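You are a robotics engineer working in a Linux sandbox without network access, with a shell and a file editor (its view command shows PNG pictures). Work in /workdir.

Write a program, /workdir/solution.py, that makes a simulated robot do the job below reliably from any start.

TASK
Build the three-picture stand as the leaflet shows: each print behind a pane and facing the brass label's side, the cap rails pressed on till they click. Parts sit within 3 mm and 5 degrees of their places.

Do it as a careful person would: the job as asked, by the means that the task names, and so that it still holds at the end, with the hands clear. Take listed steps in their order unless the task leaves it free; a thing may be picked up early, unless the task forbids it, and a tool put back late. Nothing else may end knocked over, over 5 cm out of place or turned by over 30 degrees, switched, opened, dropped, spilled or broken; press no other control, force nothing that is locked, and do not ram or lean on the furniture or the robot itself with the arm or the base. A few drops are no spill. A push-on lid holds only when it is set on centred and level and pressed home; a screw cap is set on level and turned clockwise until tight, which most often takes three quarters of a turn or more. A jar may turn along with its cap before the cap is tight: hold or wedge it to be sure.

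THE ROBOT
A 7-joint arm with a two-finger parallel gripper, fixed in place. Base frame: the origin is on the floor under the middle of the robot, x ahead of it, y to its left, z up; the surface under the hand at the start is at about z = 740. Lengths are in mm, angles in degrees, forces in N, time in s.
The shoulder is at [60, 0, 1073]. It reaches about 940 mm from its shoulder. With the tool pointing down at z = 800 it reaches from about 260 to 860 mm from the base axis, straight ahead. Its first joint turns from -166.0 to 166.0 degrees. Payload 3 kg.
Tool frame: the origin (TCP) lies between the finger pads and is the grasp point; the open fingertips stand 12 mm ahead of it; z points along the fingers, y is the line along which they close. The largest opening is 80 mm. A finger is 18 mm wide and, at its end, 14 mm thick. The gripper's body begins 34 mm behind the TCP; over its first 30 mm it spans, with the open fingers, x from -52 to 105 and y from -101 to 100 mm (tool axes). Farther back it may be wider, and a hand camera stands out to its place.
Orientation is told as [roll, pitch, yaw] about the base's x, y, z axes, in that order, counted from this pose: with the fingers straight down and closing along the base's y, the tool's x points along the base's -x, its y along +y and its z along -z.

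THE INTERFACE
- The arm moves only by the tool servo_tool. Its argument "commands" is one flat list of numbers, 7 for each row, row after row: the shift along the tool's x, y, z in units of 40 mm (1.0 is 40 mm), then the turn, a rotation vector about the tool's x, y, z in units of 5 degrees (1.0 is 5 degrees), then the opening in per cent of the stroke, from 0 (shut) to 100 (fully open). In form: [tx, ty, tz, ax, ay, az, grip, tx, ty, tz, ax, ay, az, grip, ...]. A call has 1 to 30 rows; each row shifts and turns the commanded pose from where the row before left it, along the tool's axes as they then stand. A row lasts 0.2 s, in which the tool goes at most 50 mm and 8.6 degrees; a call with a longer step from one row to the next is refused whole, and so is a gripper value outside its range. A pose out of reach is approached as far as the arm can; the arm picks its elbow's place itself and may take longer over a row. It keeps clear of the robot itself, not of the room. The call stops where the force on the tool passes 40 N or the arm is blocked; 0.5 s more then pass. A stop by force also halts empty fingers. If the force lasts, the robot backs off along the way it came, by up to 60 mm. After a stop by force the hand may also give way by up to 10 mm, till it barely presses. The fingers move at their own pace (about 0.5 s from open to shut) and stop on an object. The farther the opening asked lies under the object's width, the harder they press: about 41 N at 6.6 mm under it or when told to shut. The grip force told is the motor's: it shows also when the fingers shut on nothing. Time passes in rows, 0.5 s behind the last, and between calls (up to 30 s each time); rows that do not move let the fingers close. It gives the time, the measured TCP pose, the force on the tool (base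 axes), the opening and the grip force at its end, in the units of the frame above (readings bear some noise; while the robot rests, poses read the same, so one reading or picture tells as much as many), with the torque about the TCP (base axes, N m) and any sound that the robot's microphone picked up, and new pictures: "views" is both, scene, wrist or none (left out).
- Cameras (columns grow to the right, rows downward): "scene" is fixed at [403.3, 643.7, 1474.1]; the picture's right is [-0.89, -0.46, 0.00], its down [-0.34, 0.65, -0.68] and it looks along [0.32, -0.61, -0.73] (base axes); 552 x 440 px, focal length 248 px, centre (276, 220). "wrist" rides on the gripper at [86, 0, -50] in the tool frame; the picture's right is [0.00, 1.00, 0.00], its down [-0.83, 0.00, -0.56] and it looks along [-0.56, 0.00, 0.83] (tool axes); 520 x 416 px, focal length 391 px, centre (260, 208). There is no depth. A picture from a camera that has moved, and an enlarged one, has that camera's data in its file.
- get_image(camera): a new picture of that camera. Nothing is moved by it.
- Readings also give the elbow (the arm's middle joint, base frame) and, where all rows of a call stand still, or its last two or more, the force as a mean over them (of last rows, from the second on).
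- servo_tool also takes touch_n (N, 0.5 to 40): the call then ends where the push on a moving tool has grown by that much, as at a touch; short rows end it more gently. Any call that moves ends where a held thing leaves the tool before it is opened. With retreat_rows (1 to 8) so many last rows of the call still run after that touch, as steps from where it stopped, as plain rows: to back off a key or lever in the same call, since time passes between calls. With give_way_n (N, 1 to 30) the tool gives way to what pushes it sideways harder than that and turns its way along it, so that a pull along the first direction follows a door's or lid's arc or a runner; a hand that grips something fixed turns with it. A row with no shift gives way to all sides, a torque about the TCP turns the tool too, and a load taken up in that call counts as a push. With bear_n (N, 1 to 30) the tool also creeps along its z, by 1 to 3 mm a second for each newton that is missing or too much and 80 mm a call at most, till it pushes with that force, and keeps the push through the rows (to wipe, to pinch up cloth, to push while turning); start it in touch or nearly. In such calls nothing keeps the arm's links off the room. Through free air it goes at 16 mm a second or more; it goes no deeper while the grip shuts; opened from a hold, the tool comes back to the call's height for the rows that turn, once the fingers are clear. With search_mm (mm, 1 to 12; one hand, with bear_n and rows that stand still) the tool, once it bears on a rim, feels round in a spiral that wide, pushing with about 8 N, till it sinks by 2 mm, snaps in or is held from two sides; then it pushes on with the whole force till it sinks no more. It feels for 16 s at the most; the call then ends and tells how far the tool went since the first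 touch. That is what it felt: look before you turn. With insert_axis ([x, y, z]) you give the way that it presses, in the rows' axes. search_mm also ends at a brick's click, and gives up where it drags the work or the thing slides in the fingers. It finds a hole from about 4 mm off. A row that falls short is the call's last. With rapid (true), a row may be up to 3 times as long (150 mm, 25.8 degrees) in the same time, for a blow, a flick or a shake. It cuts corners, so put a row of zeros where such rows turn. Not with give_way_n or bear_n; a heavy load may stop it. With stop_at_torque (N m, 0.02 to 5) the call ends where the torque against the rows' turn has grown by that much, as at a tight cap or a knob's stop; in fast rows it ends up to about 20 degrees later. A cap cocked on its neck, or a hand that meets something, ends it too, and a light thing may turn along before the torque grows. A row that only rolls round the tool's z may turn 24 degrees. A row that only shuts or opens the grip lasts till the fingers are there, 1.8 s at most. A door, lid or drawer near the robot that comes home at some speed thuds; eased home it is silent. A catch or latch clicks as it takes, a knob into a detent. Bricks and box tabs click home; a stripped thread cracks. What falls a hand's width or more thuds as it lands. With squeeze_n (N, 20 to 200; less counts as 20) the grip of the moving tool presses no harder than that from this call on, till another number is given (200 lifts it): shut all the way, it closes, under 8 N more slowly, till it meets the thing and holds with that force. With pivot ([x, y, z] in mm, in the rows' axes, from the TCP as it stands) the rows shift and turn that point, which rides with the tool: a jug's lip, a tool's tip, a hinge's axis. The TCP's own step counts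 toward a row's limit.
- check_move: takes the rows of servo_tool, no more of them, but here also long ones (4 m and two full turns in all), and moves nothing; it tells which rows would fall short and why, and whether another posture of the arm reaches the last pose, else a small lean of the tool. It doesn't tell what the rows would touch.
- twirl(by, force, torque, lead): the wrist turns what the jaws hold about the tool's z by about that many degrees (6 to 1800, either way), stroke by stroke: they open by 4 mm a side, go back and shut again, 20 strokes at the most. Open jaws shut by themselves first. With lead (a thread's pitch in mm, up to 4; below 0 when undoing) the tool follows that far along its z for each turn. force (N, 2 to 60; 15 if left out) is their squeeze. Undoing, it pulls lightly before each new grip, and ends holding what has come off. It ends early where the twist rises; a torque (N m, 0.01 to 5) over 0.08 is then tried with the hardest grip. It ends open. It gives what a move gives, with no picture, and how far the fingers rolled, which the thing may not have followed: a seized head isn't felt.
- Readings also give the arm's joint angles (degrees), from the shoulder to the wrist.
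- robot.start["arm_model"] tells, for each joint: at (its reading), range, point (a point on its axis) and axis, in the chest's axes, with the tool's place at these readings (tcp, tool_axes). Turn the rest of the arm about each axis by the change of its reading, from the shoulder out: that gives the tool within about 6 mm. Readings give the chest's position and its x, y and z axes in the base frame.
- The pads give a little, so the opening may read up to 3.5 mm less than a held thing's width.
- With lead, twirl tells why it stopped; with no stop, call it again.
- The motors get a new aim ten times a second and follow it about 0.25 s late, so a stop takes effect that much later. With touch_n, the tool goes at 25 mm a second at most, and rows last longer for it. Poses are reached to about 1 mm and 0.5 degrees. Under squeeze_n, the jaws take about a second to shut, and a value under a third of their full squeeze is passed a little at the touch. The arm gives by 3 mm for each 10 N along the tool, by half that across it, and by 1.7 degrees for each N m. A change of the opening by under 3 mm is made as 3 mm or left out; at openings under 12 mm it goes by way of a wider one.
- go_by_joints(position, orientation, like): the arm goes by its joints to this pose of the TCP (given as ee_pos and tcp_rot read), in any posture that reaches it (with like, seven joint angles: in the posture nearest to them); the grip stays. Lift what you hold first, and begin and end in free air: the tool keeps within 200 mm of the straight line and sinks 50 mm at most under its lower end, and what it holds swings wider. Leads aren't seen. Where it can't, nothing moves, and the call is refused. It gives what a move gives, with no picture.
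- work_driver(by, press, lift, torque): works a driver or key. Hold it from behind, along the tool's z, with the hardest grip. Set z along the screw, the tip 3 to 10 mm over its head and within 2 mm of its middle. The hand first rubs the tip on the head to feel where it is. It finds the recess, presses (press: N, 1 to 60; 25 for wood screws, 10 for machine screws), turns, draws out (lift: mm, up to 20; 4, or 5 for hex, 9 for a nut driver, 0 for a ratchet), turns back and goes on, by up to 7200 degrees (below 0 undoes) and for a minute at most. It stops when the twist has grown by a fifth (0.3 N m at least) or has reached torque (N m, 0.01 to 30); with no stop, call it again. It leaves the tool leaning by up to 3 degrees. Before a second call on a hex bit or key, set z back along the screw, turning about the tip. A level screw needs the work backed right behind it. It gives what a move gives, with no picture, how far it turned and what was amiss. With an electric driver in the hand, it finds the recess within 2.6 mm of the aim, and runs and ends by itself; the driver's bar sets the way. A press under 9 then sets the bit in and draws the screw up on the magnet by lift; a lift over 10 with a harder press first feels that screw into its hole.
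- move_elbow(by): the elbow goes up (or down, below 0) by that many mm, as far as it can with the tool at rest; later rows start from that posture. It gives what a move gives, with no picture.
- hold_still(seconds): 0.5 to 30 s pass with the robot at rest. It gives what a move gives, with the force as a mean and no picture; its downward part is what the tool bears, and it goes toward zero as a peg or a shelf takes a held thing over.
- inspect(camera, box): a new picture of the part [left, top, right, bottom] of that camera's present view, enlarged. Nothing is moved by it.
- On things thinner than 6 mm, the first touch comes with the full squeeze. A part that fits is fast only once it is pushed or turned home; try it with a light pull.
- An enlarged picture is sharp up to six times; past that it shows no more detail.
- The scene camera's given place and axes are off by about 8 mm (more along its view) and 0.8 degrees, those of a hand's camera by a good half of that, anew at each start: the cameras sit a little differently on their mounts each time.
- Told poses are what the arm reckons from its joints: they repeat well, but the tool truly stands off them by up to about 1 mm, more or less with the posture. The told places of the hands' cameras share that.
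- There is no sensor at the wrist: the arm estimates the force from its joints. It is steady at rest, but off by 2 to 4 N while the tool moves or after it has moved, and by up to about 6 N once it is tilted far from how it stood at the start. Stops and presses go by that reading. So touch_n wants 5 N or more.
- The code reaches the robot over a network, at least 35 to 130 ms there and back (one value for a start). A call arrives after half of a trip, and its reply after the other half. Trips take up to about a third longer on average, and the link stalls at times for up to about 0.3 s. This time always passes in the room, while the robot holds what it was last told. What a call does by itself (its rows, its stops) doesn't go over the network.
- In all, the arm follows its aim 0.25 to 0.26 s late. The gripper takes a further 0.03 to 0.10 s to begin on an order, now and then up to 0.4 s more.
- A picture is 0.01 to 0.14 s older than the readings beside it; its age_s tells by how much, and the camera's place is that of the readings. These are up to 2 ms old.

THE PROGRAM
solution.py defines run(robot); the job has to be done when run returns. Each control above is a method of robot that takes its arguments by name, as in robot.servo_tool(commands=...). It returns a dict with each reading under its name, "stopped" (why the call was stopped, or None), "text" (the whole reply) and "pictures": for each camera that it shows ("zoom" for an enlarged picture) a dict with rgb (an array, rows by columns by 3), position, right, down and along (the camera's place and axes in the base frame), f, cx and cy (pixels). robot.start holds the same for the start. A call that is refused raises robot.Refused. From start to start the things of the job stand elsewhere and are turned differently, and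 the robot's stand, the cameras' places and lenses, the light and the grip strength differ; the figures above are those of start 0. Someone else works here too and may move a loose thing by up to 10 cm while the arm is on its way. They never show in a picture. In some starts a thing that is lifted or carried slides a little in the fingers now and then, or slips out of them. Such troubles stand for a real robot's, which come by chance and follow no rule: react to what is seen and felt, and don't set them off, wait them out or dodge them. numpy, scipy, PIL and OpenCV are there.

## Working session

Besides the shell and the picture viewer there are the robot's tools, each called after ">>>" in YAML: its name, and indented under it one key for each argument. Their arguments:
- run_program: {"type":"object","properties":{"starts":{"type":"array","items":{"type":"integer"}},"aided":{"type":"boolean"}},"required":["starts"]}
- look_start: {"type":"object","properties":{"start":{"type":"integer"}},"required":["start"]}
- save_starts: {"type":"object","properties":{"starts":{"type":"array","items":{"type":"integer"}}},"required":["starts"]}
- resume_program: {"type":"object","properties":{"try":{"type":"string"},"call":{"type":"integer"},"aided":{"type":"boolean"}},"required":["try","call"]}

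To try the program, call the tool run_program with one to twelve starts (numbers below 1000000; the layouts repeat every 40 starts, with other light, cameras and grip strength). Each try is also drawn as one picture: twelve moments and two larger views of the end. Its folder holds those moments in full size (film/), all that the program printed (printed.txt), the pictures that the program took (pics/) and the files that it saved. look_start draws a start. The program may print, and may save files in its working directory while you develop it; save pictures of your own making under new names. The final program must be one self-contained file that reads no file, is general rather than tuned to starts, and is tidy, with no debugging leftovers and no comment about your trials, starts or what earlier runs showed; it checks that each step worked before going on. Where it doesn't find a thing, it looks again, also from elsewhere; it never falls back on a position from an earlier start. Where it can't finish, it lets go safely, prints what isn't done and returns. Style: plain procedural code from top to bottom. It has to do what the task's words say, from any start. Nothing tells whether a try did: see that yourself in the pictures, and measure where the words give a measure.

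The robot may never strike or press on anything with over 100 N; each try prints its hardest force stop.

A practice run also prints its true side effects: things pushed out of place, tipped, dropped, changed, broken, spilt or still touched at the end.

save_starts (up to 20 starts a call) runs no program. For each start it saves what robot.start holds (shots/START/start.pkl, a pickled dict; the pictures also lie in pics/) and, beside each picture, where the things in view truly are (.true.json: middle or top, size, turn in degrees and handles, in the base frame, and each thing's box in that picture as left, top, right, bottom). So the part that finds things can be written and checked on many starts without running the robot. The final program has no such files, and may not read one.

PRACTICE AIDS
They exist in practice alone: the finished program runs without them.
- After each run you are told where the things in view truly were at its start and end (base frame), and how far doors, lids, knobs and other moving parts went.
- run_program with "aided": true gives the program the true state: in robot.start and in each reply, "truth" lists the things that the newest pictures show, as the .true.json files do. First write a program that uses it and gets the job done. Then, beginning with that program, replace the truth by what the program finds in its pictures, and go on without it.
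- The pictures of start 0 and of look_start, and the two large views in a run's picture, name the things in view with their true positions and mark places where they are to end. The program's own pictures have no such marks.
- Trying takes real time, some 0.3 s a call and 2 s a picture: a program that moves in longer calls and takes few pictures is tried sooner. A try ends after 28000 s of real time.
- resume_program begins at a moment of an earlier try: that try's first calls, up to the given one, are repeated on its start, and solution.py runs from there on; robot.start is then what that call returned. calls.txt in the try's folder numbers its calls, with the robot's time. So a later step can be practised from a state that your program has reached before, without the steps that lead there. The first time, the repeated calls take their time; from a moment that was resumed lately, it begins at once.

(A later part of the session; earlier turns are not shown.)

```bash
cd /workdir; cat src/c_job.py
```

```text
# ---------------------------------------------------------------- handling

def take(part, G):
    """Come along the fingers to the pose G, grip and lift a little; tell whether the part is held."""
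    before = G @ pose(z=-45)
    state.grip = part.opening / 0.8
    if not travel(before):
        return False
    settle(before)
    if go(G, step=5, touch_n=8):
        settle(G)
        if abs(grip(0) - part.width) < 1.2 and go(pose(z=25) @ G, step=10) and holding():
            return True
    grip(part.opening)
    go(before)
    return False


def lower(G, start):
    """Lower the held part from `start` above the pose G; give the height above G at which it stops."""
    above = pose(z=start) @ G
    go(pose(z=(above - aimed())[2, 3]) @ aimed(), above, step=20)
    settle(above)
    return feel_down(pose(z=-3) @ G) - 3


def seat(part, G, depth):
    """Carry the held part to the pose G, where it is `depth` inside its place; tell whether it went in."""
    if not (travel(pose(z=depth + 30) @ G, part.carry) and holding()):
        return False
    inside = np.clip(depth / 2, 4, 25)
    left = lower(G, depth + 30)
    if left < inside:
        return holding()
    # A part that has slid in the fingers stops early too; the height of the rim tells by how much.
    rim = max(depth, left, lower(pose(y=np.copysign(5, G[1, 3])) @ G, max(left, depth) + 20))
    for nudge in np.multiply(NUDGES, part.nudge):
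        if not holding():
            break
        if lower(pose(*nudge) @ G, rim + 4) < rim - depth + inside:
            return holding()
    return False


def let_go(part):
    """Open and draw back. A pillar's collar can hang on a pad, so the fingers leave a pillar sideways."""
    grip(part.opening)
    if part is PILLAR:
        go(pose(np.copysign(22, aimed()[0, 3])) @ aimed(), step=8)
    go(aimed() @ pose(z=-45))


def move_part(part, source, target, depth):
    """Take a part at one pose and seat it at another; tell whether it is there, still in the fingers.

    A part that doesn't go in is put back, and the plinth is measured anew.
    """
    if not take(part, source):
        return False
    if seat(part, target, depth):
        return True
    if holding():
        if not seat(part, source, 0 if part is CAP else SOCKET_DEPTH) and holding():
            raise Unfinished(f'the {part.name} goes neither into its place nor back')
        let_go(part)
        measure_plinth()
    return False


def check_height(part, u, top):
    """Feel with shut fingertips that a part stands in its place; on a sheet they only come near."""
    G = hand(u, 0, top + FINGERTIP, yaw_of(aimed()))
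    travel(pose(z=35) @ G)
    grip(0)
    if holding():
        raise Unfinished(f'the {part.name} stayed in the fingers')
    press = -2 if part in (PRINT, PANE) else 5.5
    left = feel_down(pose(z=-press) @ G, 12)
    go(pose(z=25) @ G)
    if abs(left - max(press, 0)) > 3:
        raise Unfinished(f'the {part.name} does not stand in its place')


# ---------------------------------------------------------------- the steps

def stand_frame(v, slot):
    """The frame is held across its left post, so that its weight can't turn it in the fingers."""
    for _ in range(TRIES):
        u, _ = find_in_holder(FRAME, v)
        source, target = hand(u - 39.5, v, FRAME.held_at, -90), hand(slot - 39.5, 0, FRAME.held_at + SOCKET_FLOOR, -90)
        if move_part(FRAME, source, target, SOCKET_DEPTH):
            let_go(FRAME)
            return check_height(FRAME, slot + 39.5, TENON_TOP)
    raise Unfinished('the frame could not be brought into its slot')


def leaning_grip(sheet, u, v):
    """Shift, height and lean of the deepest grip that reaches a far sheet with the gripper's body clear."""
    grips = []
    for shift in (0, 9, 18, 27):
        for lean in range(10, 56 if sheet is PANE else 31, 5):
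            sin, cos = np.sin(np.radians(lean)), np.cos(np.radians(lean))
            z = max(sheet.held_at + 1, 100 - (31 - (37 - shift) * sin) / cos, HOLDER_TOP + 5.5 + 105 * sin - 34 * cos)
            grips.append((max(stretch(hand(u + shift, v, z, 0, lean)), LONGEST_STRETCH), z, lean, shift))
    _, z, lean, shift = min(g for g in grips if g[1] < 93)
    return shift, z, lean


def bring_nearer(sheet, u, v):
    """Move a sheet that only a leaning hand reaches to the nearest holder of its column."""
    shift, z, lean = leaning_grip(sheet, u, v)
    source, target = hand(u + shift, v, z, 0, lean), hand(sheet.u + shift, ROWS[0], z, 0, lean)
    if not take(sheet, source):
        return False
    go(pose(0, -10, 170 - z) @ source)
    if not (holding() and go(pose(z=170 - z) @ target) and seat(sheet, target, HOLDER_TOP)):
        if holding():
            raise Unfinished(f'the {sheet.name} does not go into the near holder')
        return False
    let_go(sheet)
    return True


def slide_in_sheet(sheet, v, slot=None):
    """A print goes down its colour's rear groove; a pane is let go in the front groove just over the print."""
    for _ in range(TRIES + 1):
        u, pic = find_in_holder(sheet, v)
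        if sheet is PRINT:
            colour = flower_colour(pic, u, v)
            if colour is None:
                continue
            slot = SLOTS[PRINT_COLOURS.index(colour)]
        if stretch(hand(u, v, 130)) > LONGEST_STRETCH - 3:
            v = ROWS[0] if bring_nearer(sheet, u, v) else v
            continue
        target = (hand(slot, GROOVE_V, GROOVE_FLOOR + sheet.held_at) if sheet is PRINT else
                  hand(slot, -GROOVE_V, SHEET_TOP + FINGERTIP + 6))
        if move_part(sheet, hand(u, v, sheet.held_at), target, POST_TOP + sheet.held_at - target[2, 3]):
            let_go(sheet)
            return check_height(sheet, slot, SHEET_TOP)
    raise Unfinished(f'the {sheet.name} could not be brought into its groove')


def cap_grip(T):
    return hand(T[0, 3], T[1, 3], CAP.held_at, (yaw_of(T) + 135) % 180 - 135)


def area(T, x, y):
    """Points all over the rectangle that reaches x and y to either side of the pose T."""
    return at(T, [(a, b, 0) for a in np.linspace(-x, x, 13) for b in np.linspace(-y, y, 21)])


def overlap(points, T, x, y):
    return (abs(at(inv(T), points)[:, :2]) < (x, y)).all(1).any()


def blocked(points, caps):
    return (any(overlap(points, pose(u, v), x, y) for u, v, x, y in FIXTURES) or
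            any(overlap(points, T, 46, 9) for T in caps))


def hand_fits(G, caps):
    """Whether the gripper at the pose G stays clear of the frames, and its fingers of all that lies around."""
    body = np.vstack([area(G, 33, 102), area(G @ pose(27), 80, 30)])
    return not (overlap(body, np.eye(4), 155, 14) or blocked(area(G, 11, CAP.opening / 2 + 16), caps))


def pushes(T, goal):
    """Ways to push a cap rail toward a goal, the best first: where the fingertips start and where they end."""
    du, dv, _ = goal - T[:3, 3]
    for turn, along in product((0, 15, -15, 30, -30), (0, 20, -20, 35, -35)):
        line = pose(*at(T, [along, 0, 0]), rz=np.degrees(np.arctan2(dv, du)) + turn)
        for start in at(line, [[-back, 0, 0] for back in range(0, 120, 2)]):
            if not overlap(area(pose(*start), 18, 13), T, 46, 9):
                yield start, at(line, [30, 0, 0])
                break
    # Where the fingers don't fit behind it, it is slid along to the plinth's end.
    for side in np.copysign(1, T[0, 3]) * np.array([1, -1]):
        u, v, _ = at(T, [-66 * side, 0, 0])
        yield [u, min(v, -56), 0], [120 * side, min(v, -56), 0]


def push_clear(T, caps):
    """Push a cap rail that the hand can't take toward a free spot of the felt, with shut fingertips."""
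    def room(spot):
        return min([110] + [np.linalg.norm(spot - C[:3, 3]) for C in caps]) - 0.3 * np.linalg.norm(spot - T[:3, 3])

    state.grip = 0
    for tips in pushes(T, max(([u, -165, 0] for u in range(-140, 141, 20)), key=room)):
        start, end = (hand(u, v, 4.5, -90, 12) @ pose(z=-FINGERTIP) for u, v, _ in tips)
        if not blocked(area(pose(*tips[0]), 16, 11), [T, *caps]) and travel(pose(z=35) @ start):
            settle(pose(z=35) @ start)
            down = feel_down(start) < 4
            if down:
                go(end, step=5, touch_n=12)
            go(pose(z=35) @ aimed())
            if down:
                return
    raise Unfinished('the fingers find no room beside the cap rail')


def press_cap(slot):
    """Press the cap rail till it clicks: first in the fingers, then with the fingertips on it."""
    go(pose(z=-20) @ aimed(), step=2, touch_n=30)
    let_go(CAP)
    for u in (slot, slot - 30, slot + 30):
        if state.clicked:
            break
        G = hand(u, 0, CAP_TOP + FINGERTIP)
        travel(pose(z=15) @ G)
        grip(0)
        go(pose(z=-22) @ G, step=2, touch_n=34)
        go(pose(z=15) @ G)
    if not state.clicked:
        raise Unfinished('the cap rail did not click')


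def close_frame(slot):
    for _ in range(2 * TRIES):
        T, *others = find_caps(1.25 * slot)
        if not hand_fits(cap_grip(T), others):
            push_clear(T, others)
            continue
        state.grip = CAP.opening / 0.8
        travel(pose(z=45) @ cap_grip(T))
        near, score = match_cap(look(), T, 15)
        if score < 0.42 or np.linalg.norm((near - T)[:2, 3]) > 8:
            continue
        state.clicked = False
        if move_part(CAP, cap_grip(near), hand(slot, 0, POST_TOP + CAP.held_at), TENON_TOP - POST_TOP):
            press_cap(slot)
            return check_height(CAP, slot, CAP_TOP)
    raise Unfinished('the cap rail could not be brought onto its frame')


def right_pillar(hole):
    """A pillar can stay leaning in its hole; the nearly shut fingers turn round its knob to stand it up."""
    first, last = (hand(hole, 0, PILLAR_TOP - 4, turn) for turn in (-33, 33))
    state.grip = 42 / 0.8
    travel(pose(z=30) @ first)
    settle(pose(z=30) @ first)
    if feel_down(first) < 3:
        grip(17)
        go(last)
        grip(PILLAR.opening)
    go(pose(z=30) @ aimed())


def stand_pillar(v, hole):
    """The pillar is let go with its pin part way in, so that the gripper's body stays above the cap rails."""
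    depth = 8.5
    for _ in range(TRIES):
        u, _ = find_in_holder(PILLAR, v)
        if move_part(PILLAR, hand(u, v, PILLAR.held_at), hand(hole, 0, PLINTH_TOP - depth + PILLAR.held_at), depth):
            let_go(PILLAR)
            check_height(PILLAR, hole, PILLAR_TOP)
            return right_pillar(hole)
    raise Unfinished('the pillar could not be brought into its hole')


def withdraw():
    """Put down what is still in the fingers and lift the hand clear."""
    if holding():
        travel(hand(0, -150, 255, yaw_of(aimed())), 255)
        feel_down(hand(0, -150, FINGERTIP + 2, yaw_of(aimed())))
        let_go(CAP)
    travel(hand(0, -150, 255, -45))


def run(robot):
    state.robot, state.reply, state.grip, state.clicked = robot, robot.start, 100, False
    state.board, state.mount = np.eye(4), pose(86, 0, -50, -34.15, 0, 90)
    state.aim = tool()
    to_do = ['frames', 'prints', 'panes', 'cap rails', 'pillars']
    try:
        state.board = find_board()
        measure_plinth()
        for v, slot in zip(ROWS, SLOTS[::-1]):
            stand_frame(v, slot)
        to_do.remove('frames')
        for v in ROWS:
            slide_in_sheet(PRINT, v)
        to_do.remove('prints')
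        for v, slot in zip(ROWS, SLOTS):
            slide_in_sheet(PANE, v, slot)
        to_do.remove('panes')
        for slot in SLOTS:
            close_frame(slot)
        to_do.remove('cap rails')
        for v, hole in zip(PILLAR_ROWS, HOLES):
            stand_pillar(v, hole)
        print('The stand is built.')
    except (Unfinished, robot.Refused) as trouble:
        print(f'Stopped: {trouble}. Not done: {", ".join(to_do)}.')
    withdraw()
```

```bash
cd /workdir; cat src/b_find.py; cat dev/hooks.py; cat dev/res.py; cat dev/mkcal.py; cat dev/y.py; ./build.sh
```

```text
# ---------------------------------------------------------------- the board and the plinth

def find_board():
    """Rough pose of the board in the base frame, from its blue felt in the scene picture."""
    pic = state.robot.get_image(camera='scene')['pictures']['scene']
    pic['pose'] = pose(*pic['position'])
    pic['pose'][:3, :3] = Rotation.from_matrix(np.array([pic['right'], pic['down'], pic['along']]).T).as_matrix()
    colour = logs(pic)
    blue = np.clip(colour[..., 2] - colour[..., 0], -0.4, 0.15)
    grid = np.arange(-1300, 1300, 5.0)

    def best_at(yaw):
        view = np.nan_to_num(plan(pic, blue, pose(z=FELT_Z, rz=yaw), grid, grid), nan=-0.15)
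        long, short = cv2.blur(view, (165, 5)), cv2.blur(view, (5, 59))
        sides = [np.roll(long, 28 * k, 0) - np.roll(long, 34 * k, 0) for k in (-1, 1)]
        sides += [np.roll(short, 81 * k, 1) - np.roll(short, 87 * k, 1) for k in (-1, 1)]
        scores = (np.mean(sides, 0) + np.min(sides, 0)) / 2 + 0.3 * np.minimum(cv2.blur(view, (165, 59)), 0)
        i, j = peak(scores)
        return scores[i, j], yaw, grid[j], grid[i]

    rough = max(best_at(yaw) for yaw in range(0, 180, 3))[1]
    _, yaw, x, y = max(best_at(yaw) for yaw in rough + np.arange(-2, 2.1, 0.5))
    return pose(rz=yaw) @ pose(x, y, FELT_Z, rz=0 if y > 0 else 180) @ pose(y=55)


def brassy(pic):
    colour = logs(pic)
    return colour[..., 1] - 0.7 * colour[..., 2]


def find_label(pic, reach):
    """The plinth's pose by its brass label, and how much the label stands out."""
    image = brassy(pic)
    us, vs = np.arange(-52.0 - reach, 53 + reach), np.arange(-15.0 - reach, 16 + reach)
    best = []
    for yaw in range(-4, 5):
        view = plan(pic, image, pose(0, -27, 31, rz=yaw), us, vs)
        view = np.nan_to_num(view, nan=np.median(image))
        label, both = (cv2.boxFilter(view, -1, size, normalize=False) for size in ((89, 15), (101, 27)))
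        scores = (label / (89 * 15) - (both - label) / (101 * 27 - 89 * 15))[15:-15, 52:-52]
        i, j = peak(scores)
        best.append((scores[i, j], yaw, us[52 + j], vs[15 + i]))
    score, yaw, u, v = max(best)
    return pose(0, -27, rz=yaw) @ pose(u, v + 27), score


def trace_edge(image, a, b, bright, reach):
    """Two pixels on the straight edge near the line a-b whose bright side faces the pixel `bright`."""
    normal = np.array([a[1] - b[1], b[0] - a[0]]) / np.linalg.norm(b - a)
    normal *= np.sign((bright - a) @ normal)
    along = np.linspace(0, 1, int(np.clip(np.linalg.norm(b - a), 6, 60)))
    across = np.arange(-reach - 3, reach + 3.01, 0.25)
    strip = sample(image, a + along[:, None, None] * (b - a) + across[:, None] * normal)
    inside = np.isfinite(strip).all(1)
    if inside.sum() < 5:
        return None
    along = along[inside]
    rise = 4 * ndimage.gaussian_filter1d(strip[inside], 3.0, axis=1, order=1, mode='nearest')
    w = np.linspace(-0.5, 0.5, len(along))
    rows, columns = np.arange(len(along))[:, None], np.arange(12, len(across) - 12)
    tilts = np.arange(-reach, reach + 0.01, 0.5)

    def slanted(middles, tilt):
        return np.clip(np.rint(middles + 4 * tilt * w[:, None]).astype(int), 0, len(across) - 1)

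    scores = np.array([rise[rows, slanted(columns, tilt)].mean(0) for tilt in tilts])
    i, j = peak(scores)
    if scores[i, j] < 0.05:
        return None
    near = slanted(columns[j] + np.arange(-6, 7), tilts[i])
    crest = np.maximum(rise[rows, near] - 0.5 * rise[rows, near].max(1, keepdims=True), 0) + 1e-9
    offsets = (crest * across[near]).sum(1) / crest.sum(1)
    weights = strength = np.minimum(crest.max(1), np.median(crest.max(1)))
    for _ in range(4):
        line = np.polyfit(w, offsets, 1, w=weights)
        weights = strength / (1 + ((offsets - np.polyval(line, w)) / 0.4) ** 2)
    ends = np.array([[-0.35], [0.35]])
    return a + np.interp(ends, w, along) * (b - a) + np.polyval(line, ends) * normal


def find_hole(pic, T):
    """The pixel in the middle of the pillar hole near the pose T."""
    grid = np.arange(-12, 12.01, 0.25)
    view = plan(pic, logs(pic).mean(2), T, grid, grid)
    if not np.isfinite(view).all():
        return None
    radius = np.hypot(*np.meshgrid(grid[20:-20], grid[20:-20]))
    rim, bore = (radius > 5) & (radius < 6.5), (radius > 2.5) & (radius < 4)
    scores = cv2.filter2D(view, -1, np.float32(rim / rim.sum() - bore / bore.sum()))[28:-28, 28:-28]
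    if scores.max() < 0.4:
        return None
    i, j = ndimage.center_of_mass(np.maximum(scores - 0.9 * scores.max(), 0))
    return pixels(pic, at(T, [j / 4 - 5, i / 4 - 5, 0]))


def plinth_marks(pic, T, reach):
    """The label's edges and the pillar holes, each with the pixels where the picture shows it."""
    image, middle = brassy(pic), pixels(pic, at(T, [0, -27, 31]))
    edges = [(edge, trace_edge(image, *pixels(pic, at(T, edge)), middle, reach)) for edge in LABEL_EDGES]
    holes = [([u, 0, PLINTH_TOP], find_hole(pic, T @ pose(u, 0, PLINTH_TOP))) for u in HOLES]
    return [[(mark, seen) for mark, seen in marks if seen is not None] for marks in (edges, holes)]


def mark_misses(pic, T, marks):
    """By how many mm the marks of a plinth at the pose T miss their pixels."""
    eye, misses = pic['pose'][:3, 3], [np.zeros(0)]
    for edge, seen in marks[0]:
        a, b = at(T, edge) - eye
        normal = np.cross(a, b) / np.linalg.norm(np.cross(a, b))
        misses.append(rays(pic, seen) @ normal * ((a + b) / 2 @ pic['pose'][:3, 2]))
    for hole, seen in marks[1]:
        ray, offset = rays(pic, seen), at(T, hole) - eye
        misses.append((ray * offset[2] / ray[2] - offset)[:2])
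    return np.concatenate(misses)


def measure_plinth():
    """Find the plinth; views from several sides give both its pose and the wrist camera's true mount."""
    for u, distance in ((0, 380), (0, 300), (-80, 400), (80, 400)):
        travel(viewing(u, 0, 31, distance, -90))
        T, score = find_label(look(), 60)
        if score < 0.15:
            state.board = find_board()
            continue
        state.board = state.board @ T
        pics = []
        for view in ((0, 0, 31, 380, -90), (0, -15, 31, 230, -150), (0, -15, 31, 230, -90, -15),
                     (0, -15, 31, 230, 35), (90, -10, 31, 230), (0, -15, 31, 300), (-90, -10, 31, 230),
                     (0, -15, 31, 230, 0, -25)):
            travel(viewing(*view))
            pics.append(look())
        marks = [plinth_marks(pic, find_label(pic, 25)[0], 4) for pic in pics]

        def fitted(x):
            return [dict(pic, pose=pic['pose'] @ pose(*x[:6])) for pic in pics], pose(*x[6:9], rz=x[9])

        def misses(x):
            moved, plinth = fitted(x)
            return np.concatenate([x[:3] / 30, x[3:6] / 3] + [mark_misses(p, plinth, m) for p, m in zip(moved, marks)])

        fit = least_squares(misses, np.zeros(10), loss='soft_l1', f_scale=0.3)
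        moved, plinth = fitted(fit.x)
        marks = [plinth_marks(pic, plinth, 2.5) for pic in moved]
        fit = least_squares(misses, fit.x, loss='soft_l1', f_scale=0.3)
        if len(fit.fun) > 50 and np.percentile(abs(fit.fun), 80) < 0.6:
            state.mount = state.mount @ pose(*fit.x[:6])
            state.board = state.board @ fitted(fit.x)[1]
            return
    raise Unfinished('the plinth was not found')


# ---------------------------------------------------------------- finding the parts

def off_felt(pic):
    """From 0 where the picture shows the board's felt to 1 where it shows something else."""
    colour = ndimage.gaussian_filter(logs(pic), (0.7, 0.7, 0))
    tones = np.dstack([colour[..., 2] - colour[..., 0], colour[..., 1]])
    board = plan(pic, tones, np.eye(4), np.arange(-420, 420, 3.0), np.arange(-210, 100, 3.0)).reshape(-1, 2)
    board = board[np.isfinite(board[:, 0])]
    blue, light = np.median(board[board[:, 0] >= np.median(board[:, 0])], 0)
    return np.clip(np.maximum((blue - tones[..., 0] - 0.3) / 0.2, (tones[..., 1] - light - 0.9) / 0.3), 0, 1)


def spot_caps(pic):
    """Rough poses of the cap rails that lie on the felt in the picture, the plainest first."""
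    image, grid = np.float32(off_felt(pic)), np.arange(-440, 440, 2.0)
    x, y = np.meshgrid(grid, grid)
    found = []
    for yaw in range(0, 180, 5):
        T = pose(z=10, rz=yaw)
        view = plan(pic, image, T, grid, grid)
        solid, bare = np.nan_to_num(view, nan=0), 1 - np.nan_to_num(view, nan=1)
        thirds = [np.roll(cv2.blur(solid, (15, 7)), 14 * k, 1) for k in (-1, 0, 1)]
        sides = [np.roll(cv2.blur(bare, (43, 3)), 11 * k, 0) for k in (-1, 1)]
        ends = [np.roll(cv2.blur(bare, (3, 7)), 29 * k, 1) for k in (-1, 1)]
        scores = np.min(thirds, 0) * (np.sum(sides, 0) + 0.5 * np.sum(ends, 0)) / 3
        u, v, _ = np.moveaxis(at(T, np.stack([x, y, 0 * x], -1)), -1, 0)
        scores *= (abs(u) < 400) & (v > -215) & (v < 105) & ((abs(u) > 190) | (abs(v) > 48))
        tops = (scores > 0.55) & (scores == ndimage.maximum_filter(scores, 15))
        found += [(score, yaw, *place) for score, *place in zip(scores[tops], u[tops], v[tops])]
    caps = []
    for _, yaw, u, v in sorted(found, reverse=True):
        if all(np.hypot(u - T[0, 3], v - T[1, 3]) > 30 for T in caps):
            caps.append(pose(u, v, rz=(yaw + 135) % 180 - 135))
    return caps


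def match_cap(pic, T, reach):
    return match_edges(pic, T, edges_seen(pic, T, CAP.shape, outline=True), (reach, 6, 6))


def find_caps(near):
    """Poses of the cap rails in the first view that shows any, those nearest to u = near first."""
    raise_elbow()
    views = [(u, -145, 15, 330) for u in sorted((-130, 0, 130), key=lambda u: abs(u - near))]
    for view in views + [(u, -100, 15, 380, -90) for u in (0, -220, 220)]:
        travel(viewing(*view))
        pic = look()
        caps = [T for T, score in (match_cap(pic, T, 8) for T in spot_caps(pic)) if score > 0.47]
        if caps:
            return sorted(caps, key=lambda T: abs(T[0, 3] - near))
    raise Unfinished('no cap rail was found')


def find_in_holder(part, v):
    """The u of the part that stands in a holder, and the picture that shows it."""
    raise_elbow()
    u = part.u
    for view in ((250, -90, 10), (290, -70, 15), (290, -110, 20)):
        travel(viewing(u, v, 60, *view))
        pic = look([[u + x, v, z] for x in (-70, 70) for z in (HOLDER_TOP, 115)])
        edges = edges_seen(pic, pose(u, v), part.shape)
        T, score = match_edges(pic, pose(u, v), edges, (6 if part is PILLAR else 30, 4.5, 1.5), HOLDER_TOP + 2)
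        if score > 0.3:
            return T[0, 3], pic
    raise Unfinished(f'no {part.name} was found in its holder')


def flower_colour(pic, u, v):
    """The colour of the flower on the print that stands at u, v."""
    face = plan(pic, logs(pic), pose(u, v - 1, rx=90), np.arange(-34.0, 35), np.arange(30.0, 97)).reshape(-1, 3)
    face = face[np.isfinite(face[:, 0])]
    light = face.sum(1)
    red, green, blue = (face - np.median(face[light >= np.percentile(light, 60)], 0)).T
    shares = dict(red=np.mean(red - green > 0.5),
                  blue=np.mean((blue - red > 0.4) & (blue >= green)),
                  yellow=np.mean((red - blue > 0.6) & (abs(red - green) < 0.45) & (red > green)))
    colour = max(shares, key=shares.get)
    return colour if shares[colour] > 0.04 else None


# ======== dev hooks
import pickle, time
np.set_printoptions(suppress=True, linewidth=200, precision=1)
_log = open('log.txt', 'w'); _n = [0]; _truth = [None]; _tag = ['']; _notes = []; _calls = [0]; _joints = []
def numbers(T): return np.r_[T[:3, 3], Rotation.from_matrix(T[:3, :3]).as_euler('xyz', degrees=True)]
def log(*a): print(f"[{state.reply['t']:.0f} #{_calls[0]}]", *a, file=_log, flush=True)
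def _fmt(x):
    if isinstance(x, np.ndarray) and x.shape == (4, 4): return str(numbers(x @ pose(rx=180) if x[2, 2] < 0 else x))
    if isinstance(x, SimpleNamespace): return x.name
    if isinstance(x, dict): return 'pic'
    if isinstance(x, np.ndarray) and x.size > 8: return 'arr'
    if isinstance(x, (tuple, list)): return '(' + ', '.join(map(_fmt, x)) + ')'
    if isinstance(x, (float, np.floating)): return f'{x:.2f}'
    return str(x)
def _things():
    T = _truth[0]['things'] if isinstance(_truth[0], dict) else _truth[0]
    return [(t['name'], np.r_[at(inv(state.board), t['centre']), (t['yaw']-yaw_of(state.board)+135) % 180-135, t.get('tilt', 0)]) for t in T or [] if 'centre' in t and 'yaw' in t]
class _Robot:
    def __init__(s, r): s.r = r; s.start = r.start; s.Refused = r.Refused
    def __getattr__(s, name):
        def call(**kw):
            r = getattr(s.r, name)(**kw); _calls[0] += 1
            if 'joint angles' in r: _joints.append(np.r_[r['t'], r['joint angles']])
            if r.get('pictures'): _truth[0] = r.get('truth')
            if name == 'servo_tool':
                extra = [l[:90] for l in r['text'].split('\n') if not l.startswith(('t:', 'ee_pos', 'tcp_rot', 'wrist_force', 'moment', 'gripper_w', 'finger_f', 'joint', 'elbow', 'chest', 'mean force', 'stops so far'))]
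                extra = [e for e in extra if 'as much as was asked' not in e]
                if extra:
                    log('      !!', extra)
                    if not all('snap' in e for e in extra): _notes.append(f"t{r['t']:.0f} {_tag[0]} {[e[:60] for e in extra]}")
                    if 'left the tool' in r['text']:
                        state.reply = r; _notes.append(f"   LOST at {_fmt(tool())}")
            return r
        return call
_look = look
def look(around=None):
    pic = _look(around); _n[0] += 1
    if DUMP: pickle.dump(dict(pic=pic, mount=state.mount, board=state.board, tool=tool(), truth=_truth[0]), open(f'd{_n[0]:03d}_{_tag[0]}.pkl', 'wb'))
    return pic
def _wrap(name):
    f = globals()[name]
    def g(*a, **k):
        if name in ('measure_plinth', 'stand_frame', 'slide_in_sheet', 'close_frame', 'stand_pillar'): _tag[0] = name.split('_')[-1]; log('>>', name, *map(_fmt, a))
        r = f(*a, **k)
        more = ''
        if name in ('take', 'lower', 'grip', 'feel_down', 'press_cap', 'push_clear'): more = f"tool {_fmt(tool())} F {state.board[:3, :3].T @ state.reply['wrist_force']} w {state.reply['gripper_width']}"
        if name == 'match_edges' and _truth[0]:
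            n, t = min(_things(), key=lambda t: np.linalg.norm(t[1][:2] - r[0][:2, 3])); more = f'd{_n[0]:03d} truth {n} {t}'
        if name == 'measure_plinth': more = f'{_fmt(state.board)} mount {_fmt(inv(pose(86, 0, -50, -34.15, 0, 90)) @ state.mount)}'
        if name == 'match_edges': a = a[1:2]
        if name != 'feel_down' or a[1:]: log('  ', name, *map(_fmt, a), '->', _fmt(r), more)
        if name in ('take', 'seat', 'bring_nearer') and not r or name == 'push_clear' or name == 'lower' and r > 3: _notes.append(f"t{state.reply['t']:.0f} {_tag[0]} {name} {_fmt(r)}")
        return r
    globals()[name] = g
for _name in 'feel_down measure_plinth stand_frame slide_in_sheet close_frame stand_pillar take lower seat match_edges flower_colour check_height press_cap push_clear bring_nearer'.split(): _wrap(_name)
_run = run
def run(robot):
    _run(_Robot(robot))
    J = np.array(_joints); np.save('joints.npy', J); print('J', J[:, 1:].min(0).round().astype(int), J[:, 1:].max(0).round().astype(int))
    if _notes: print(*_notes[:14], sep='\n')
DUMP = True
_find_board = find_board
def find_board():
    B = _find_board()
    if LEAFLET and _calls[0] < 3:
        pic = dict(state.robot.start['pictures']['scene']); pic['pose'] = pose(*pic['position'])
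        pic['pose'][:3, :3] = np.array([pic['right'], pic['down'], pic['along']]).T
        p = pixels(pic, at(B, [(u, v, z) for u in (-220, 220) for v in (140, 330) for z in (0, 200)]))
        lo, hi = np.clip(p.min(0), 0, [500, 400]), np.clip(p.max(0), 40, [552, 440])
        z = state.robot.inspect(camera='scene', box=[int(x) for x in (*lo, *hi)])['pictures']['zoom']
        cv2.imwrite('leaflet.png', np.asarray(z['rgb'])[..., ::-1])
    return B
LEAFLET = False


def resume(robot, dump):
    robot = _Robot(robot)
    state.robot, state.reply, state.clicked = robot, dict(robot.start), False
    state.board, state.mount = np.array(dump[0]), np.array(dump[1])
    state.aim = state.board @ tool()
    state.grip = 0 if state.reply['finger_force'] > 10 else state.reply['gripper_width'] / 0.8
    if 'wrist' not in robot.start['pictures']: robot.start['pictures'] = robot.get_image(camera='wrist')['pictures']
def near_truth(name):
    return [t for n, t in _things() if name in n]
import pickle,glob,sys
f=sorted(glob.glob(f'runs/{sys.argv[1]}/d0*.pkl'))[-1]; d=pickle.load(open(f,'rb'))
open('dev/calx.py','w').write(f"\nCAL = ({d['board'].tolist()}, {d['mount'].tolist()})\n")

def st(tag):
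    r = state.robot.get_image(camera='scene'); P = min(near_truth('pillar') or [np.zeros(5)], key=lambda t: abs(t[0] - 170))
    r = state.robot.get_image(camera='wrist'); Q = min(near_truth('pillar') or [np.zeros(5)], key=lambda t: abs(t[0] - 170))
    print(tag, P if abs(P[0] - 170) < 20 else Q)
def run(robot):
    resume(robot, CAL); _tag[0] = 'x'
    st('seated'); let_go(PILLAR); st('released'); right_pillar(170); st('righted'); check_height(PILLAR, 170, PILLAR_TOP); st('checked')
    for k in range(3): check_height(PILLAR, 170, PILLAR_TOP); st('checked')
805 final.py
```

>>> run_program:
  starts: [122,125,126]
  aided: true

```text
start 122: the program ran to its end; ended at 516 s after 328 calls; force stops 0; side effects: none; picture: runs/052_start122/film.png
truly, at the start (base frame, mm): grooved gilt frame middle [613.0, 288.0, 808.0], turned -45.0 degrees; red flower print middle [161.0, 586.0, 799.0], turned -45.0 degrees; acrylic pane middle [161.0, 741.0, 799.0], turned -45.0 degrees; grooved gilt frame middle [535.0, 210.0, 808.0], turned -45.0 degrees; blue flower print middle [84.0, 508.0, 799.0], turned -45.0 degrees; acrylic pane middle [84.0, 664.0, 799.0], turned -45.0 degrees; grooved gilt frame middle [457.0, 132.0, 808.0], turned -45.0 degrees; yellow flower print middle [239.0, 664.0, 799.0], turned -45.0 degrees; acrylic pane middle [6.0, 586.0, 799.0], turned -45.0 degrees; brass pillar middle [670.0, 189.0, 810.0], turned -45.0 degrees; brass pillar middle [599.0, 118.0, 810.0], turned -45.0 degrees; cap rail middle [176.0, 428.0, 756.0], turned -161.0 degrees; cap rail middle [284.0, 334.0, 756.0], turned -48.0 degrees; cap rail middle [386.0, 225.0, 756.0], turned 102.0 degrees
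truly, at the end (base frame, mm): grooved gilt frame middle [315.0, 509.0, 824.0], turned -45.0 degrees; red flower print middle [316.0, 511.0, 832.0], turned -45.0 degrees; acrylic pane middle [458.0, 363.0, 832.0], turned -45.0 degrees; grooved gilt frame middle [386.0, 437.0, 824.0], turned -45.0 degrees; blue flower print middle [388.0, 439.0, 832.0], turned -45.0 degrees; acrylic pane middle [385.0, 435.0, 832.0], turned -45.0 degrees; grooved gilt frame middle [459.0, 364.0, 824.0], turned -45.0 degrees; yellow flower print middle [461.0, 366.0, 832.0], turned -45.0 degrees; acrylic pane middle [313.0, 508.0, 832.0], turned -45.0 degrees; brass pillar middle [507.0, 316.0, 826.0], turned -45.0 degrees; brass pillar middle [267.0, 557.0, 826.0], turned -45.0 degrees; cap rail middle [315.0, 509.0, 883.0], turned -45.0 degrees; cap rail middle [386.0, 437.0, 883.0], turned -45.0 degrees; cap rail middle [459.0, 364.0, 883.0], turned 135.0 degrees; mantel job board middle [348.0, 397.0, 754.0], turned -45.0 degrees; walnut plinth middle [387.0, 436.0, 764.0], turned -45.0 degrees
The stand is built.
J [-105  -36  -22   72  -47   16 -128] [ 77  60 149 168  64  64  80]
t111 frame lower 10.21
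t114 frame lower 13.61

start 125: the program ran to its end; ended at 406 s after 265 calls; force stops 0; side effects: none; picture: runs/052_start125/film.png
truly, at the start (base frame, mm): grooved gilt frame middle [719.0, 394.0, 808.0], turned -45.0 degrees; red flower print middle [268.0, 692.0, 799.0], turned -45.0 degrees; acrylic pane middle [268.0, 847.0, 799.0], turned -45.0 degrees; grooved gilt frame middle [641.0, 316.0, 808.0], turned -45.0 degrees; blue flower print middle [190.0, 614.0, 799.0], turned -45.0 degrees; acrylic pane middle [190.0, 770.0, 799.0], turned -45.0 degrees; grooved gilt frame middle [564.0, 238.0, 808.0], turned -45.0 degrees; yellow flower print middle [345.0, 770.0, 799.0], turned -45.0 degrees; acrylic pane middle [112.0, 692.0, 799.0], turned -45.0 degrees; brass pillar middle [776.0, 295.0, 810.0], turned -45.0 degrees; brass pillar middle [705.0, 224.0, 810.0], turned -45.0 degrees; cap rail middle [302.0, 528.0, 756.0], turned -41.0 degrees; cap rail middle [406.0, 433.0, 756.0], turned -153.0 degrees; cap rail middle [456.0, 356.0, 756.0], turned -171.0 degrees
truly, at the end (base frame, mm): grooved gilt frame middle [421.0, 615.0, 824.0], turned -45.0 degrees; red flower print middle [422.0, 616.0, 832.0], turned -45.0 degrees; acrylic pane middle [223.0, 493.0, 749.0], turned -2.0 degrees; grooved gilt frame middle [493.0, 542.0, 824.0], turned -45.0 degrees; blue flower print middle [495.0, 543.0, 832.0], turned -45.0 degrees; acrylic pane middle [492.0, 541.0, 832.0], turned -45.0 degrees; grooved gilt frame middle [565.0, 471.0, 824.0], turned -45.0 degrees; yellow flower print middle [567.0, 472.0, 832.0], turned -45.0 degrees; acrylic pane middle [419.0, 613.0, 832.0], turned -45.0 degrees; cap rail middle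 [302.0, 528.0, 756.0], turned -41.0 degrees; cap rail middle [406.0, 433.0, 756.0], turned -153.0 degrees; cap rail middle [456.0, 356.0, 756.0], turned -171.0 degrees; mantel job board middle [454.0, 503.0, 754.0], turned -45.0 degrees; walnut plinth middle [493.0, 542.0, 764.0], turned -45.0 degrees
Stopped: no pane was found in its holder. Not done: panes, cap rails, pillars.
J [   5   -4  -50   42  -48    7 -134] [134  86  67 146  81  78  81]
t140 sheet lower 115.76
t145 sheet lower 117.66
t147 sheet lower 117.86
t149 sheet lower 117.76
t152 sheet lower 117.66
t155 sheet lower 115.86
t162 sheet lower 24.76
t226 sheet lower 24.36
t228 sheet lower 44.36
t231 sheet lower 24.36
t258 sheet lower 92.36
t264 sheet lower 92.66
t391 sheet ['heard: thud', 'stopped in row 12: the held thing left the tool; the command']
   LOST at [-117.   -77.5  239.2   -0.     0.4    0.1]

start 126: the program ran to its end; ended at 536 s after 353 calls; force stops 0; side effects: none; picture: runs/052_start126/film.png
truly, at the start (base frame, mm): grooved gilt frame middle [380.0, 637.0, 808.0], turned 0.0 degrees; red flower print middle [-150.0, 528.0, 799.0], turned 0.0 degrees; acrylic pane middle [-260.0, 638.0, 799.0], turned 0.0 degrees; grooved gilt frame middle [380.0, 527.0, 808.0], turned 0.0 degrees; blue flower print middle [-150.0, 418.0, 799.0], turned 0.0 degrees; acrylic pane middle [-260.0, 528.0, 799.0], turned 0.0 degrees; grooved gilt frame middle [380.0, 417.0, 808.0], turned 0.0 degrees; yellow flower print middle [-150.0, 638.0, 799.0], turned 0.0 degrees; acrylic pane middle [-260.0, 418.0, 799.0], turned 0.0 degrees; brass pillar middle [490.0, 607.0, 810.0], turned 0.0 degrees; brass pillar middle [490.0, 507.0, 810.0], turned 0.0 degrees; cap rail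 middle [-10.0, 437.0, 756.0], turned 4.0 degrees; cap rail middle [104.0, 450.0, 756.0], turned -178.0 degrees; cap rail middle [240.0, 437.0, 756.0], turned 2.0 degrees; mantel job board middle [115.0, 527.0, 754.0], turned 0.0 degrees; walnut plinth middle [115.0, 582.0, 764.0], turned 0.0 degrees
truly, at the end (base frame, mm): grooved gilt frame middle [13.0, 582.0, 824.0], turned 0.0 degrees; red flower print middle [13.0, 584.0, 832.0], turned 0.0 degrees; acrylic pane middle [218.0, 580.0, 832.0], turned 0.0 degrees; grooved gilt frame middle [115.0, 582.0, 824.0], turned 0.0 degrees; blue flower print middle [115.0, 585.0, 832.0], turned 0.0 degrees; acrylic pane middle [114.0, 580.0, 832.0], turned 0.0 degrees; grooved gilt frame middle [217.0, 582.0, 824.0], turned 0.0 degrees; yellow flower print middle [217.0, 585.0, 832.0], turned 0.0 degrees; acrylic pane middle [13.0, 580.0, 832.0], turned 0.0 degrees; brass pillar middle [285.0, 582.0, 826.0], turned 0.0 degrees; brass pillar middle [-55.0, 582.0, 826.0], turned 0.0 degrees; cap rail middle [13.0, 582.0, 883.0], turned 0.0 degrees; cap rail middle [115.0, 582.0, 883.0], turned 180.0 degrees; cap rail middle [217.0, 582.0, 883.0], turned 0.0 degrees; mantel job board middle [115.0, 527.0, 754.0], turned 0.0 degrees; walnut plinth middle [115.0, 582.0, 764.0], turned 0.0 degrees
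The stand is built.
J [   6  -17  -18   74  -89   13 -133] [105  82 113 156  13  94  82]
t236 sheet ['out of reach, approached as far as the arm can: row 14 (row ']
```

```bash
cd /workdir; ls runs/051_start122 runs/051_start122/pics | head -80; tail -75 runs/051_start122/calls.txt | cut -c1-260
```

```text
runs/051_start122:
calls.txt
film
film.png
pics
printed.txt
solution.py

runs/051_start122/pics:
000_scene.json
000_scene.png
000_wrist.json
000_wrist.png
001_scene.json
001_scene.png
005_wrist.json
005_wrist.png
008_wrist.json
008_wrist.png
012_wrist.json
012_wrist.png
015_wrist.json
015_wrist.png
019_wrist.json
019_wrist.png
022_wrist.json
022_wrist.png
026_wrist.json
026_wrist.png
029_wrist.json
029_wrist.png
033_wrist.json
033_wrist.png
038_zoom.json
038_zoom.png
060_zoom.json
060_zoom.png
081_zoom.json
081_zoom.png
103_zoom.json
103_zoom.png
130_zoom.json
130_zoom.png
155_zoom.json
155_zoom.png
179_zoom.json
179_zoom.png
199_zoom.json
199_zoom.png
222_zoom.json
222_zoom.png
244_wrist.json
244_wrist.png
247_wrist.json
247_wrist.png
270_wrist.json
270_wrist.png
273_wrist.json
273_wrist.png
191 298.8 s servo_tool
192 299.6 s servo_tool
193 300.8 s servo_tool
194 301.9 s servo_tool
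195 306.1 s servo_tool
196 307.0 s servo_tool
197 307.8 s servo_tool
198 308.6 s servo_tool
199 313.1 s servo_tool
200 314.3 s servo_tool
201 315.3 s servo_tool
202 316.0 s servo_tool
203 317.2 s servo_tool
204 319.8 s servo_tool
205 320.5 s servo_tool
206 321.4 s move_elbow
207 323.6 s servo_tool
208 324.5 s servo_tool
209 324.6 s get_image
210 330.3 s servo_tool
211 331.2 s servo_tool
212 331.3 s get_image
213 332.1 s servo_tool
214 332.9 s servo_tool
215 333.7 s servo_tool
216 336.2 s servo_tool
217 337.4 s servo_tool
218 338.6 s servo_tool
219 343.1 s servo_tool
220 344.1 s servo_tool
221 344.9 s servo_tool
222 347.8 s servo_tool
223 350.1 s servo_tool
224 351.3 s servo_tool
225 352.2 s servo_tool
226 353.0 s servo_tool
227 354.4 s servo_tool
228 357.4 s servo_tool
229 358.1 s servo_tool
230 359.2 s move_elbow
231 361.5 s servo_tool
232 362.5 s servo_tool
233 362.6 s get_image
234 365.5 s servo_tool
235 366.4 s servo_tool
236 366.5 s get_image
237 367.3 s servo_tool
238 368.1 s servo_tool
239 370.5 s servo_tool
240 371.6 s servo_tool
241 373.0 s servo_tool
242 375.8 s servo_tool
243 376.7 s servo_tool
244 377.5 s servo_tool
245 380.3 s servo_tool
246 381.5 s servo_tool
247 383.4 s servo_tool
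248 384.4 s servo_tool
249 385.8 s servo_tool
250 388.1 s servo_tool
251 389.7 s servo_tool
252 390.7 s servo_tool
253 391.4 s servo_tool
254 392.6 s servo_tool
255 396.1 s servo_tool
256 396.9 s servo_tool
257 398.0 s servo_tool
258 399.0 s servo_tool
259 402.7 s servo_tool
260 403.6 s servo_tool
261 405.0 s servo_tool
262 405.9 s servo_tool
263 409.1 s servo_tool
264 409.8 s servo_tool
265 412.1 s servo_tool
```

```bash
cd /workdir; grep -n "" runs/052_start125/log.txt | sed -n 20,140p | cut -c1-230
```

```text
20:[93 #68]    match_edges [265.  55.   0.   0.   0.   0.] -> ([265.1  54.1   0.    0.    0.    0. ], 0.52) d012 truth grooved gilt frame [264.8  55.1  58.9  -0.    0. ]
21:[104 #75]    take frame [225.6  55.   90.   -0.    0.  -90. ] -> True tool [225.4  54.7 114.5  -0.3   0.1 -90.2] F [ 0.   2.4 -1.9] w 12.5
22:[112 #78]    lower [-141.5    0.   106.    -0.     0.   -90. ] 44 -> -0.64 tool [-141.8    0.3  105.4   -0.1    0.1  -89.8] F [-1.1  0.2  1.7] w 12.5
23:[112 #78]    seat frame [-141.5    0.   106.    -0.     0.   -90. ] 14 -> True 
24:[119 #83]    feel_down [-62.5   0.  140.5  -0.    0.  -90. ] 12 -> 5.36 tool [-62.7   1.2 145.9  -0.1   0.4 -89.9] F [-1.3  0.4  9. ] w 0.0
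25:[120 #84]    check_height frame -62.50 134 -> None 
26:[120 #84]    stand_frame 55 -102 -> None 
27:[120 #84] >> slide_in_sheet print -165
28:[124 #88]    match_edges [-265. -165.    0.    0.    0.    0.] -> ([-264.9 -162.5    0.     0.     0.     0. ], 0.64) d013 truth blue flower print [-264.9 -163.1   49.9   -0.     2. ]
29:[124 #88]    flower_colour pic -264.85 -165 -> blue 
30:[134 #93]    take print [-264.9 -165.    70.    -0.     0.     0. ] -> True tool [-264.5 -165.1   94.6    0.2    0.2    0.1] F [-2.  -0.3 -2. ] w 1.5
31:[140 #96]    lower [  0.    2.2 103.   -0.    0.    0. ] 123.00 -> 115.76 tool [ -0.9   2.5 218.8   0.1   0.3   0.1] F [-0.4 -0.4  1.1] w 1.5
32:[145 #99]    lower [  0.    7.2 103.   -0.    0.    0. ] 135.76 -> 117.66 tool [ -0.6   7.5 220.7   0.4   0.    0.1] F [-1.5  2.2  1.4] w 1.5
33:[147 #101]    lower [  0.    2.2 103.   -0.    0.    0. ] 121.66 -> 117.86 tool [ -0.1   2.9 220.9  -0.1  -0.1  -0. ] F [-0.7  1.8 -0.3] w 1.5
34:[149 #103]    lower [  0.    1.5 103.   -0.    0.    0. ] 121.66 -> 117.76 tool [  0.1   2.  220.8   0.1  -0.2  -0. ] F [-1.8  0.2  0.7] w 1.5
35:[152 #105]    lower [  0.    2.9 103.   -0.    0.    0. ] 121.66 -> 117.66 tool [  0.3   3.4 220.7   0.1  -0.2  -0. ] F [ 0.4 -0.4  1.6] w 1.5
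36:[155 #108]    lower [ -1.3   2.2 103.   -0.    0.    0. ] 121.66 -> 115.86 tool [ -0.9   2.5 218.9   0.1   0.   -0. ] F [ 0.7 -0.3  2.6] w 1.5
37:[162 #110]    lower [  1.3   2.2 103.   -0.    0.    0. ] 121.66 -> 24.76 tool [  1.9   2.5 127.8  -0.    0.2  -0. ] F [-1.1  1.2  1.2] w 1.3
38:[162 #110]    seat print [  0.    2.2 103.   -0.    0.    0. ] 93.00 -> True 
39:[168 #115]    feel_down [  0.   0. 147.  -0.   0.  -0.] 12 -> -0.34 tool [  0.3   0.  146.7  -0.    0.2  -0. ] F [-1.6  1.6  1.3] w 0.0
40:[169 #116]    check_height print 0 133 -> None 
41:[169 #116]    slide_in_sheet print -165 -> None 
42:[169 #116] >> slide_in_sheet print -55
43:[174 #120]    match_edges [-265.  -55.    0.    0.    0.    0.] -> ([-265.   -52.4    0.     0.     0.    -0.2], 0.65) d014 truth red flower print [-264.9  -52.8   49.9   -0.     2. ]
44:[174 #120]    flower_colour pic -265.00 -55 -> red 
45:[185 #128]    take print [-265.  -55.   70.   -0.    0.    0.] -> True tool [-264.7  -55.5   95.5    0.1    0.3   -0. ] F [-1.   0.3 -0.4] w 1.5
46:[197 #132]    lower [-102.     2.2  103.    -0.     0.     0. ] 123.00 -> -0.34 tool [-101.8    2.3  102.7    0.1    0.3   -0. ] F [-0.8 -0.4  1.4] w 1.5
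47:[197 #132]    seat print [-102.     2.2  103.    -0.     0.     0. ] 93.00 -> True 
48:[203 #137]    feel_down [-102.    0.  147.   -0.    0.   -0.] 12 -> -0.24 tool [-101.8   -0.1  146.8    0.1    0.3   -0. ] F [-0.5 -1.5  0.3] w 0.0
49:[204 #138]    check_height print -102 133 -> None 
50:[204 #138]    slide_in_sheet print -55 -> None 
51:[204 #138] >> slide_in_sheet print 55
52:[210 #142]    match_edges [-265.   55.    0.    0.    0.    0.] -> ([-265.    57.6    0.     0.     0.     0.2], 0.60) d015 truth yellow flower print [-265.5   56.8   49.9   -0.     2. ]
53:[210 #142]    flower_colour pic -265.00 55 -> yellow 
54:[218 #146]    take print [-238.   55.   71.   -0.   15.    0.] -> True tool [-237.8   55.    95.8   -0.1   14.8   -0.1] F [ 1.1  0.6 -1.9] w 1.5
55:[226 #151]    lower [-238. -165.   71.   -0.   15.    0.] 50 -> 24.36 tool [-238.2 -164.8   95.4    0.1   15.    -0. ] F [-2.7 -0.7 -0.4] w 1.5
56:[228 #153]    lower [-238. -170.   71.   -0.   15.    0.] 44.36 -> 44.36 tool [-237.9 -169.3  115.4    0.1   15.1   -0. ] F [-1.8 -0.4 -0.6] w 1.5
57:[231 #155]    lower [-238. -165.   71.   -0.   15.    0.] 48.36 -> 24.36 tool [-238.3 -164.7   95.4    0.1   15.    -0. ] F [-0.7 -0.1  1.5] w 1.5
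58:[231 #155]    seat print [-238. -165.   71.   -0.   15.    0.] 20 -> True 
59:[233 #157]    bring_nearer print -265.00 55 -> True 
60:[238 #161]    match_edges [-265. -165.    0.    0.    0.    0.] -> ([-244.4 -162.2    0.     0.     0.    -0.1], 0.63) d016 truth yellow flower print [-245.1 -163.1   49.9   -0.     1. ]
61:[238 #161]    flower_colour pic -244.35 -165 -> yellow 
62:[250 #169]    take print [-244.4 -165.    70.    -0.     0.     0. ] -> True tool [-245.  -165.4   94.3    0.1    0.2   -0.2] F [-1.8 -0.8  0. ] w 1.5
63:[258 #173]    lower [102.    2.2 103.   -0.    0.    0. ] 123.00 -> 92.36 tool [101.2   1.9 195.4  -0.    0.1  -0.2] F [-1.1  0.1 -0.8] w 1.5
64:[264 #178]    lower [102.    7.2 103.   -0.    0.    0. ] 113.00 -> 92.66 tool [102.1   8.5 195.7   0.3   0.2  -0.2] F [-1.  -0.6 -0.7] w 1.5
65:[271 #181]    lower [102.    2.2 103.   -0.    0.    0. ] 97.00 -> -0.04 tool [102.2   2.6 103.    0.3   0.2  -0.2] F [-1.1  0.8  1.7] w 1.5
66:[271 #181]    seat print [102.    2.2 103.   -0.    0.    0. ] 93.00 -> True 
67:[279 #186]    feel_down [102.   0. 147.  -0.   0.  -0.] 12 -> -1.34 tool [102.9   0.1 145.7  -0.2   0.2  -0.2] F [-1.6  0.1 -2.3] w 0.0
68:[279 #187]    check_height print 102 133 -> None 
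69:[279 #187]    slide_in_sheet print 55 -> None 
70:[279 #187] >> slide_in_sheet pane -165 -102
71:[285 #191]    match_edges [-375. -165.    0.    0.    0.    0.] -> ([-374.9 -162.2    0.     0.     0.     0. ], 0.57) d017 truth acrylic pane [-375.2 -163.1   49.9   -0.     1. ]
72:[296 #199]    take pane [-374.9 -165.    70.    -0.     0.     0. ] -> True tool [-374.  -165.    95.1   -0.     0.1   -0.2] F [ 0.1 -0.4 -1.3] w 1.5
73:[305 #202]    lower [-102.    -2.2  151.    -0.     0.     0. ] 75.00 -> -2.94 tool [-101.5   -1.1  148.1   -0.     0.1   -0.1] F [-0.4 -0.8 -0.8] w 1.5
74:[305 #202]    seat pane [-102.    -2.2  151.    -0.     0.     0. ] 45.00 -> True 
75:[312 #207]    feel_down [-102.    0.  147.   -0.    0.   -0.] 12 -> -0.44 tool [-101.2    0.6  146.6   -0.     0.1   -0.1] F [-1.8 -1.3 -0.9] w 0.0
76:[313 #208]    check_height pane -102 133 -> None 
77:[313 #208]    slide_in_sheet pane -165 -102 -> None 
78:[313 #208] >> slide_in_sheet pane -55 0
79:[318 #212]    match_edges [-375.  -55.    0.    0.    0.    0.] -> ([-375.   -52.1    0.     0.     0.    -0.2], 0.60) d018 truth acrylic pane [-375.2  -52.7   49.9   -0.     1. ]
80:[327 #217]    take pane [-375.  -55.   70.   -0.    0.    0.] -> True tool [-374.6  -55.    94.8    0.1    0.3   -0.2] F [ 0.8  0.8 -0.7] w 1.5
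81:[339 #221]    lower [  0.   -2.2 151.   -0.    0.    0. ] 75.00 -> -3.64 tool [  0.3  -1.9 147.4   0.1   0.   -0. ] F [-1.6 -0.1 -1. ] w 1.5
82:[339 #221]    seat pane [  0.   -2.2 151.   -0.    0.    0. ] 45.00 -> True 
83:[345 #226]    feel_down [  0.   0. 147.  -0.   0.  -0.] 12 -> -0.54 tool [  1.1   0.5 146.5   0.1   0.   -0. ] F [-0.6 -0.4 -0.2] w 0.0
84:[346 #227]    check_height pane 0 133 -> None 
85:[346 #227]    slide_in_sheet pane -55 0 -> None 
86:[346 #227] >> slide_in_sheet pane 55 102
87:[351 #231]    match_edges [-375.   55.    0.    0.    0.    0.] -> ([-374.9   57.6    0.     0.     0.    -0.2], 0.66) d019 truth acrylic pane [-374.4   56.9   49.9   -0.     1. ]
88:[361 #236]    take pane [-347.9   55.    92.    -0.    55.     0. ] -> True tool [-347.9   54.9  116.7   -0.1   54.9   -0. ] F [-1.8 -0.1 -0.7] w 1.3
89:[369 #241]    lower [-348. -165.   92.   -0.   55.    0.] 50 -> 0.15 tool [-347.7 -164.8   92.2   -0.1   55.    -0. ] F [1.1 0.7 0. ] w 1.3
90:[369 #241]    seat pane [-348. -165.   92.   -0.   55.    0.] 20 -> True 
91:[371 #243]    bring_nearer pane -374.85 55 -> True 
92:[378 #247]    match_edges [-375. -165.    0.    0.    0.    0.] -> ([-375.4 -168.     0.     0.     0.    -0.2], 0.59) d020 truth acrylic pane [-375.2 -165.9   49.9   -0.     2. ]
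93:[388 #253]    take pane [-375.4 -165.    70.    -0.     0.     0. ] -> True tool [-375.4 -165.7   94.7    0.1    0.2   -0. ] F [-0.3 -0.8 -1.3] w 1.5
94:[388 #254]       !! ['heard: thud', 'stopped in row 12: the held thing left the tool; the commanded pose is now the measured on']
95:[391 #254]    seat pane [102.   -2.2 151.   -0.    0.    0. ] 45.00 -> False 
96:[396 #258]    match_edges [-375. -165.    0.    0.    0.    0.] -> ([-364.9 -164.5    0.     0.     0.    -2.4], 0.16) d021 truth acrylic pane [-156.1 -225.4   -0.1   43.    98. ]
97:[399 #261]    match_edges [-375. -165.    0.    0.    0.    0.] -> ([-364.7 -164.7    0.     0.     0.    -0.9], 0.23) d022 truth acrylic pane [-156.1 -225.4   -0.1   43.    98. ]
98:[402 #264]    match_edges [-375. -165.    0.    0.    0.    0.] -> ([-400.2 -172.1    0.     0.     0.    -0.6], 0.16) d023 truth acrylic pane [-156.1 -225.4   -0.1   43.    98. ]
```

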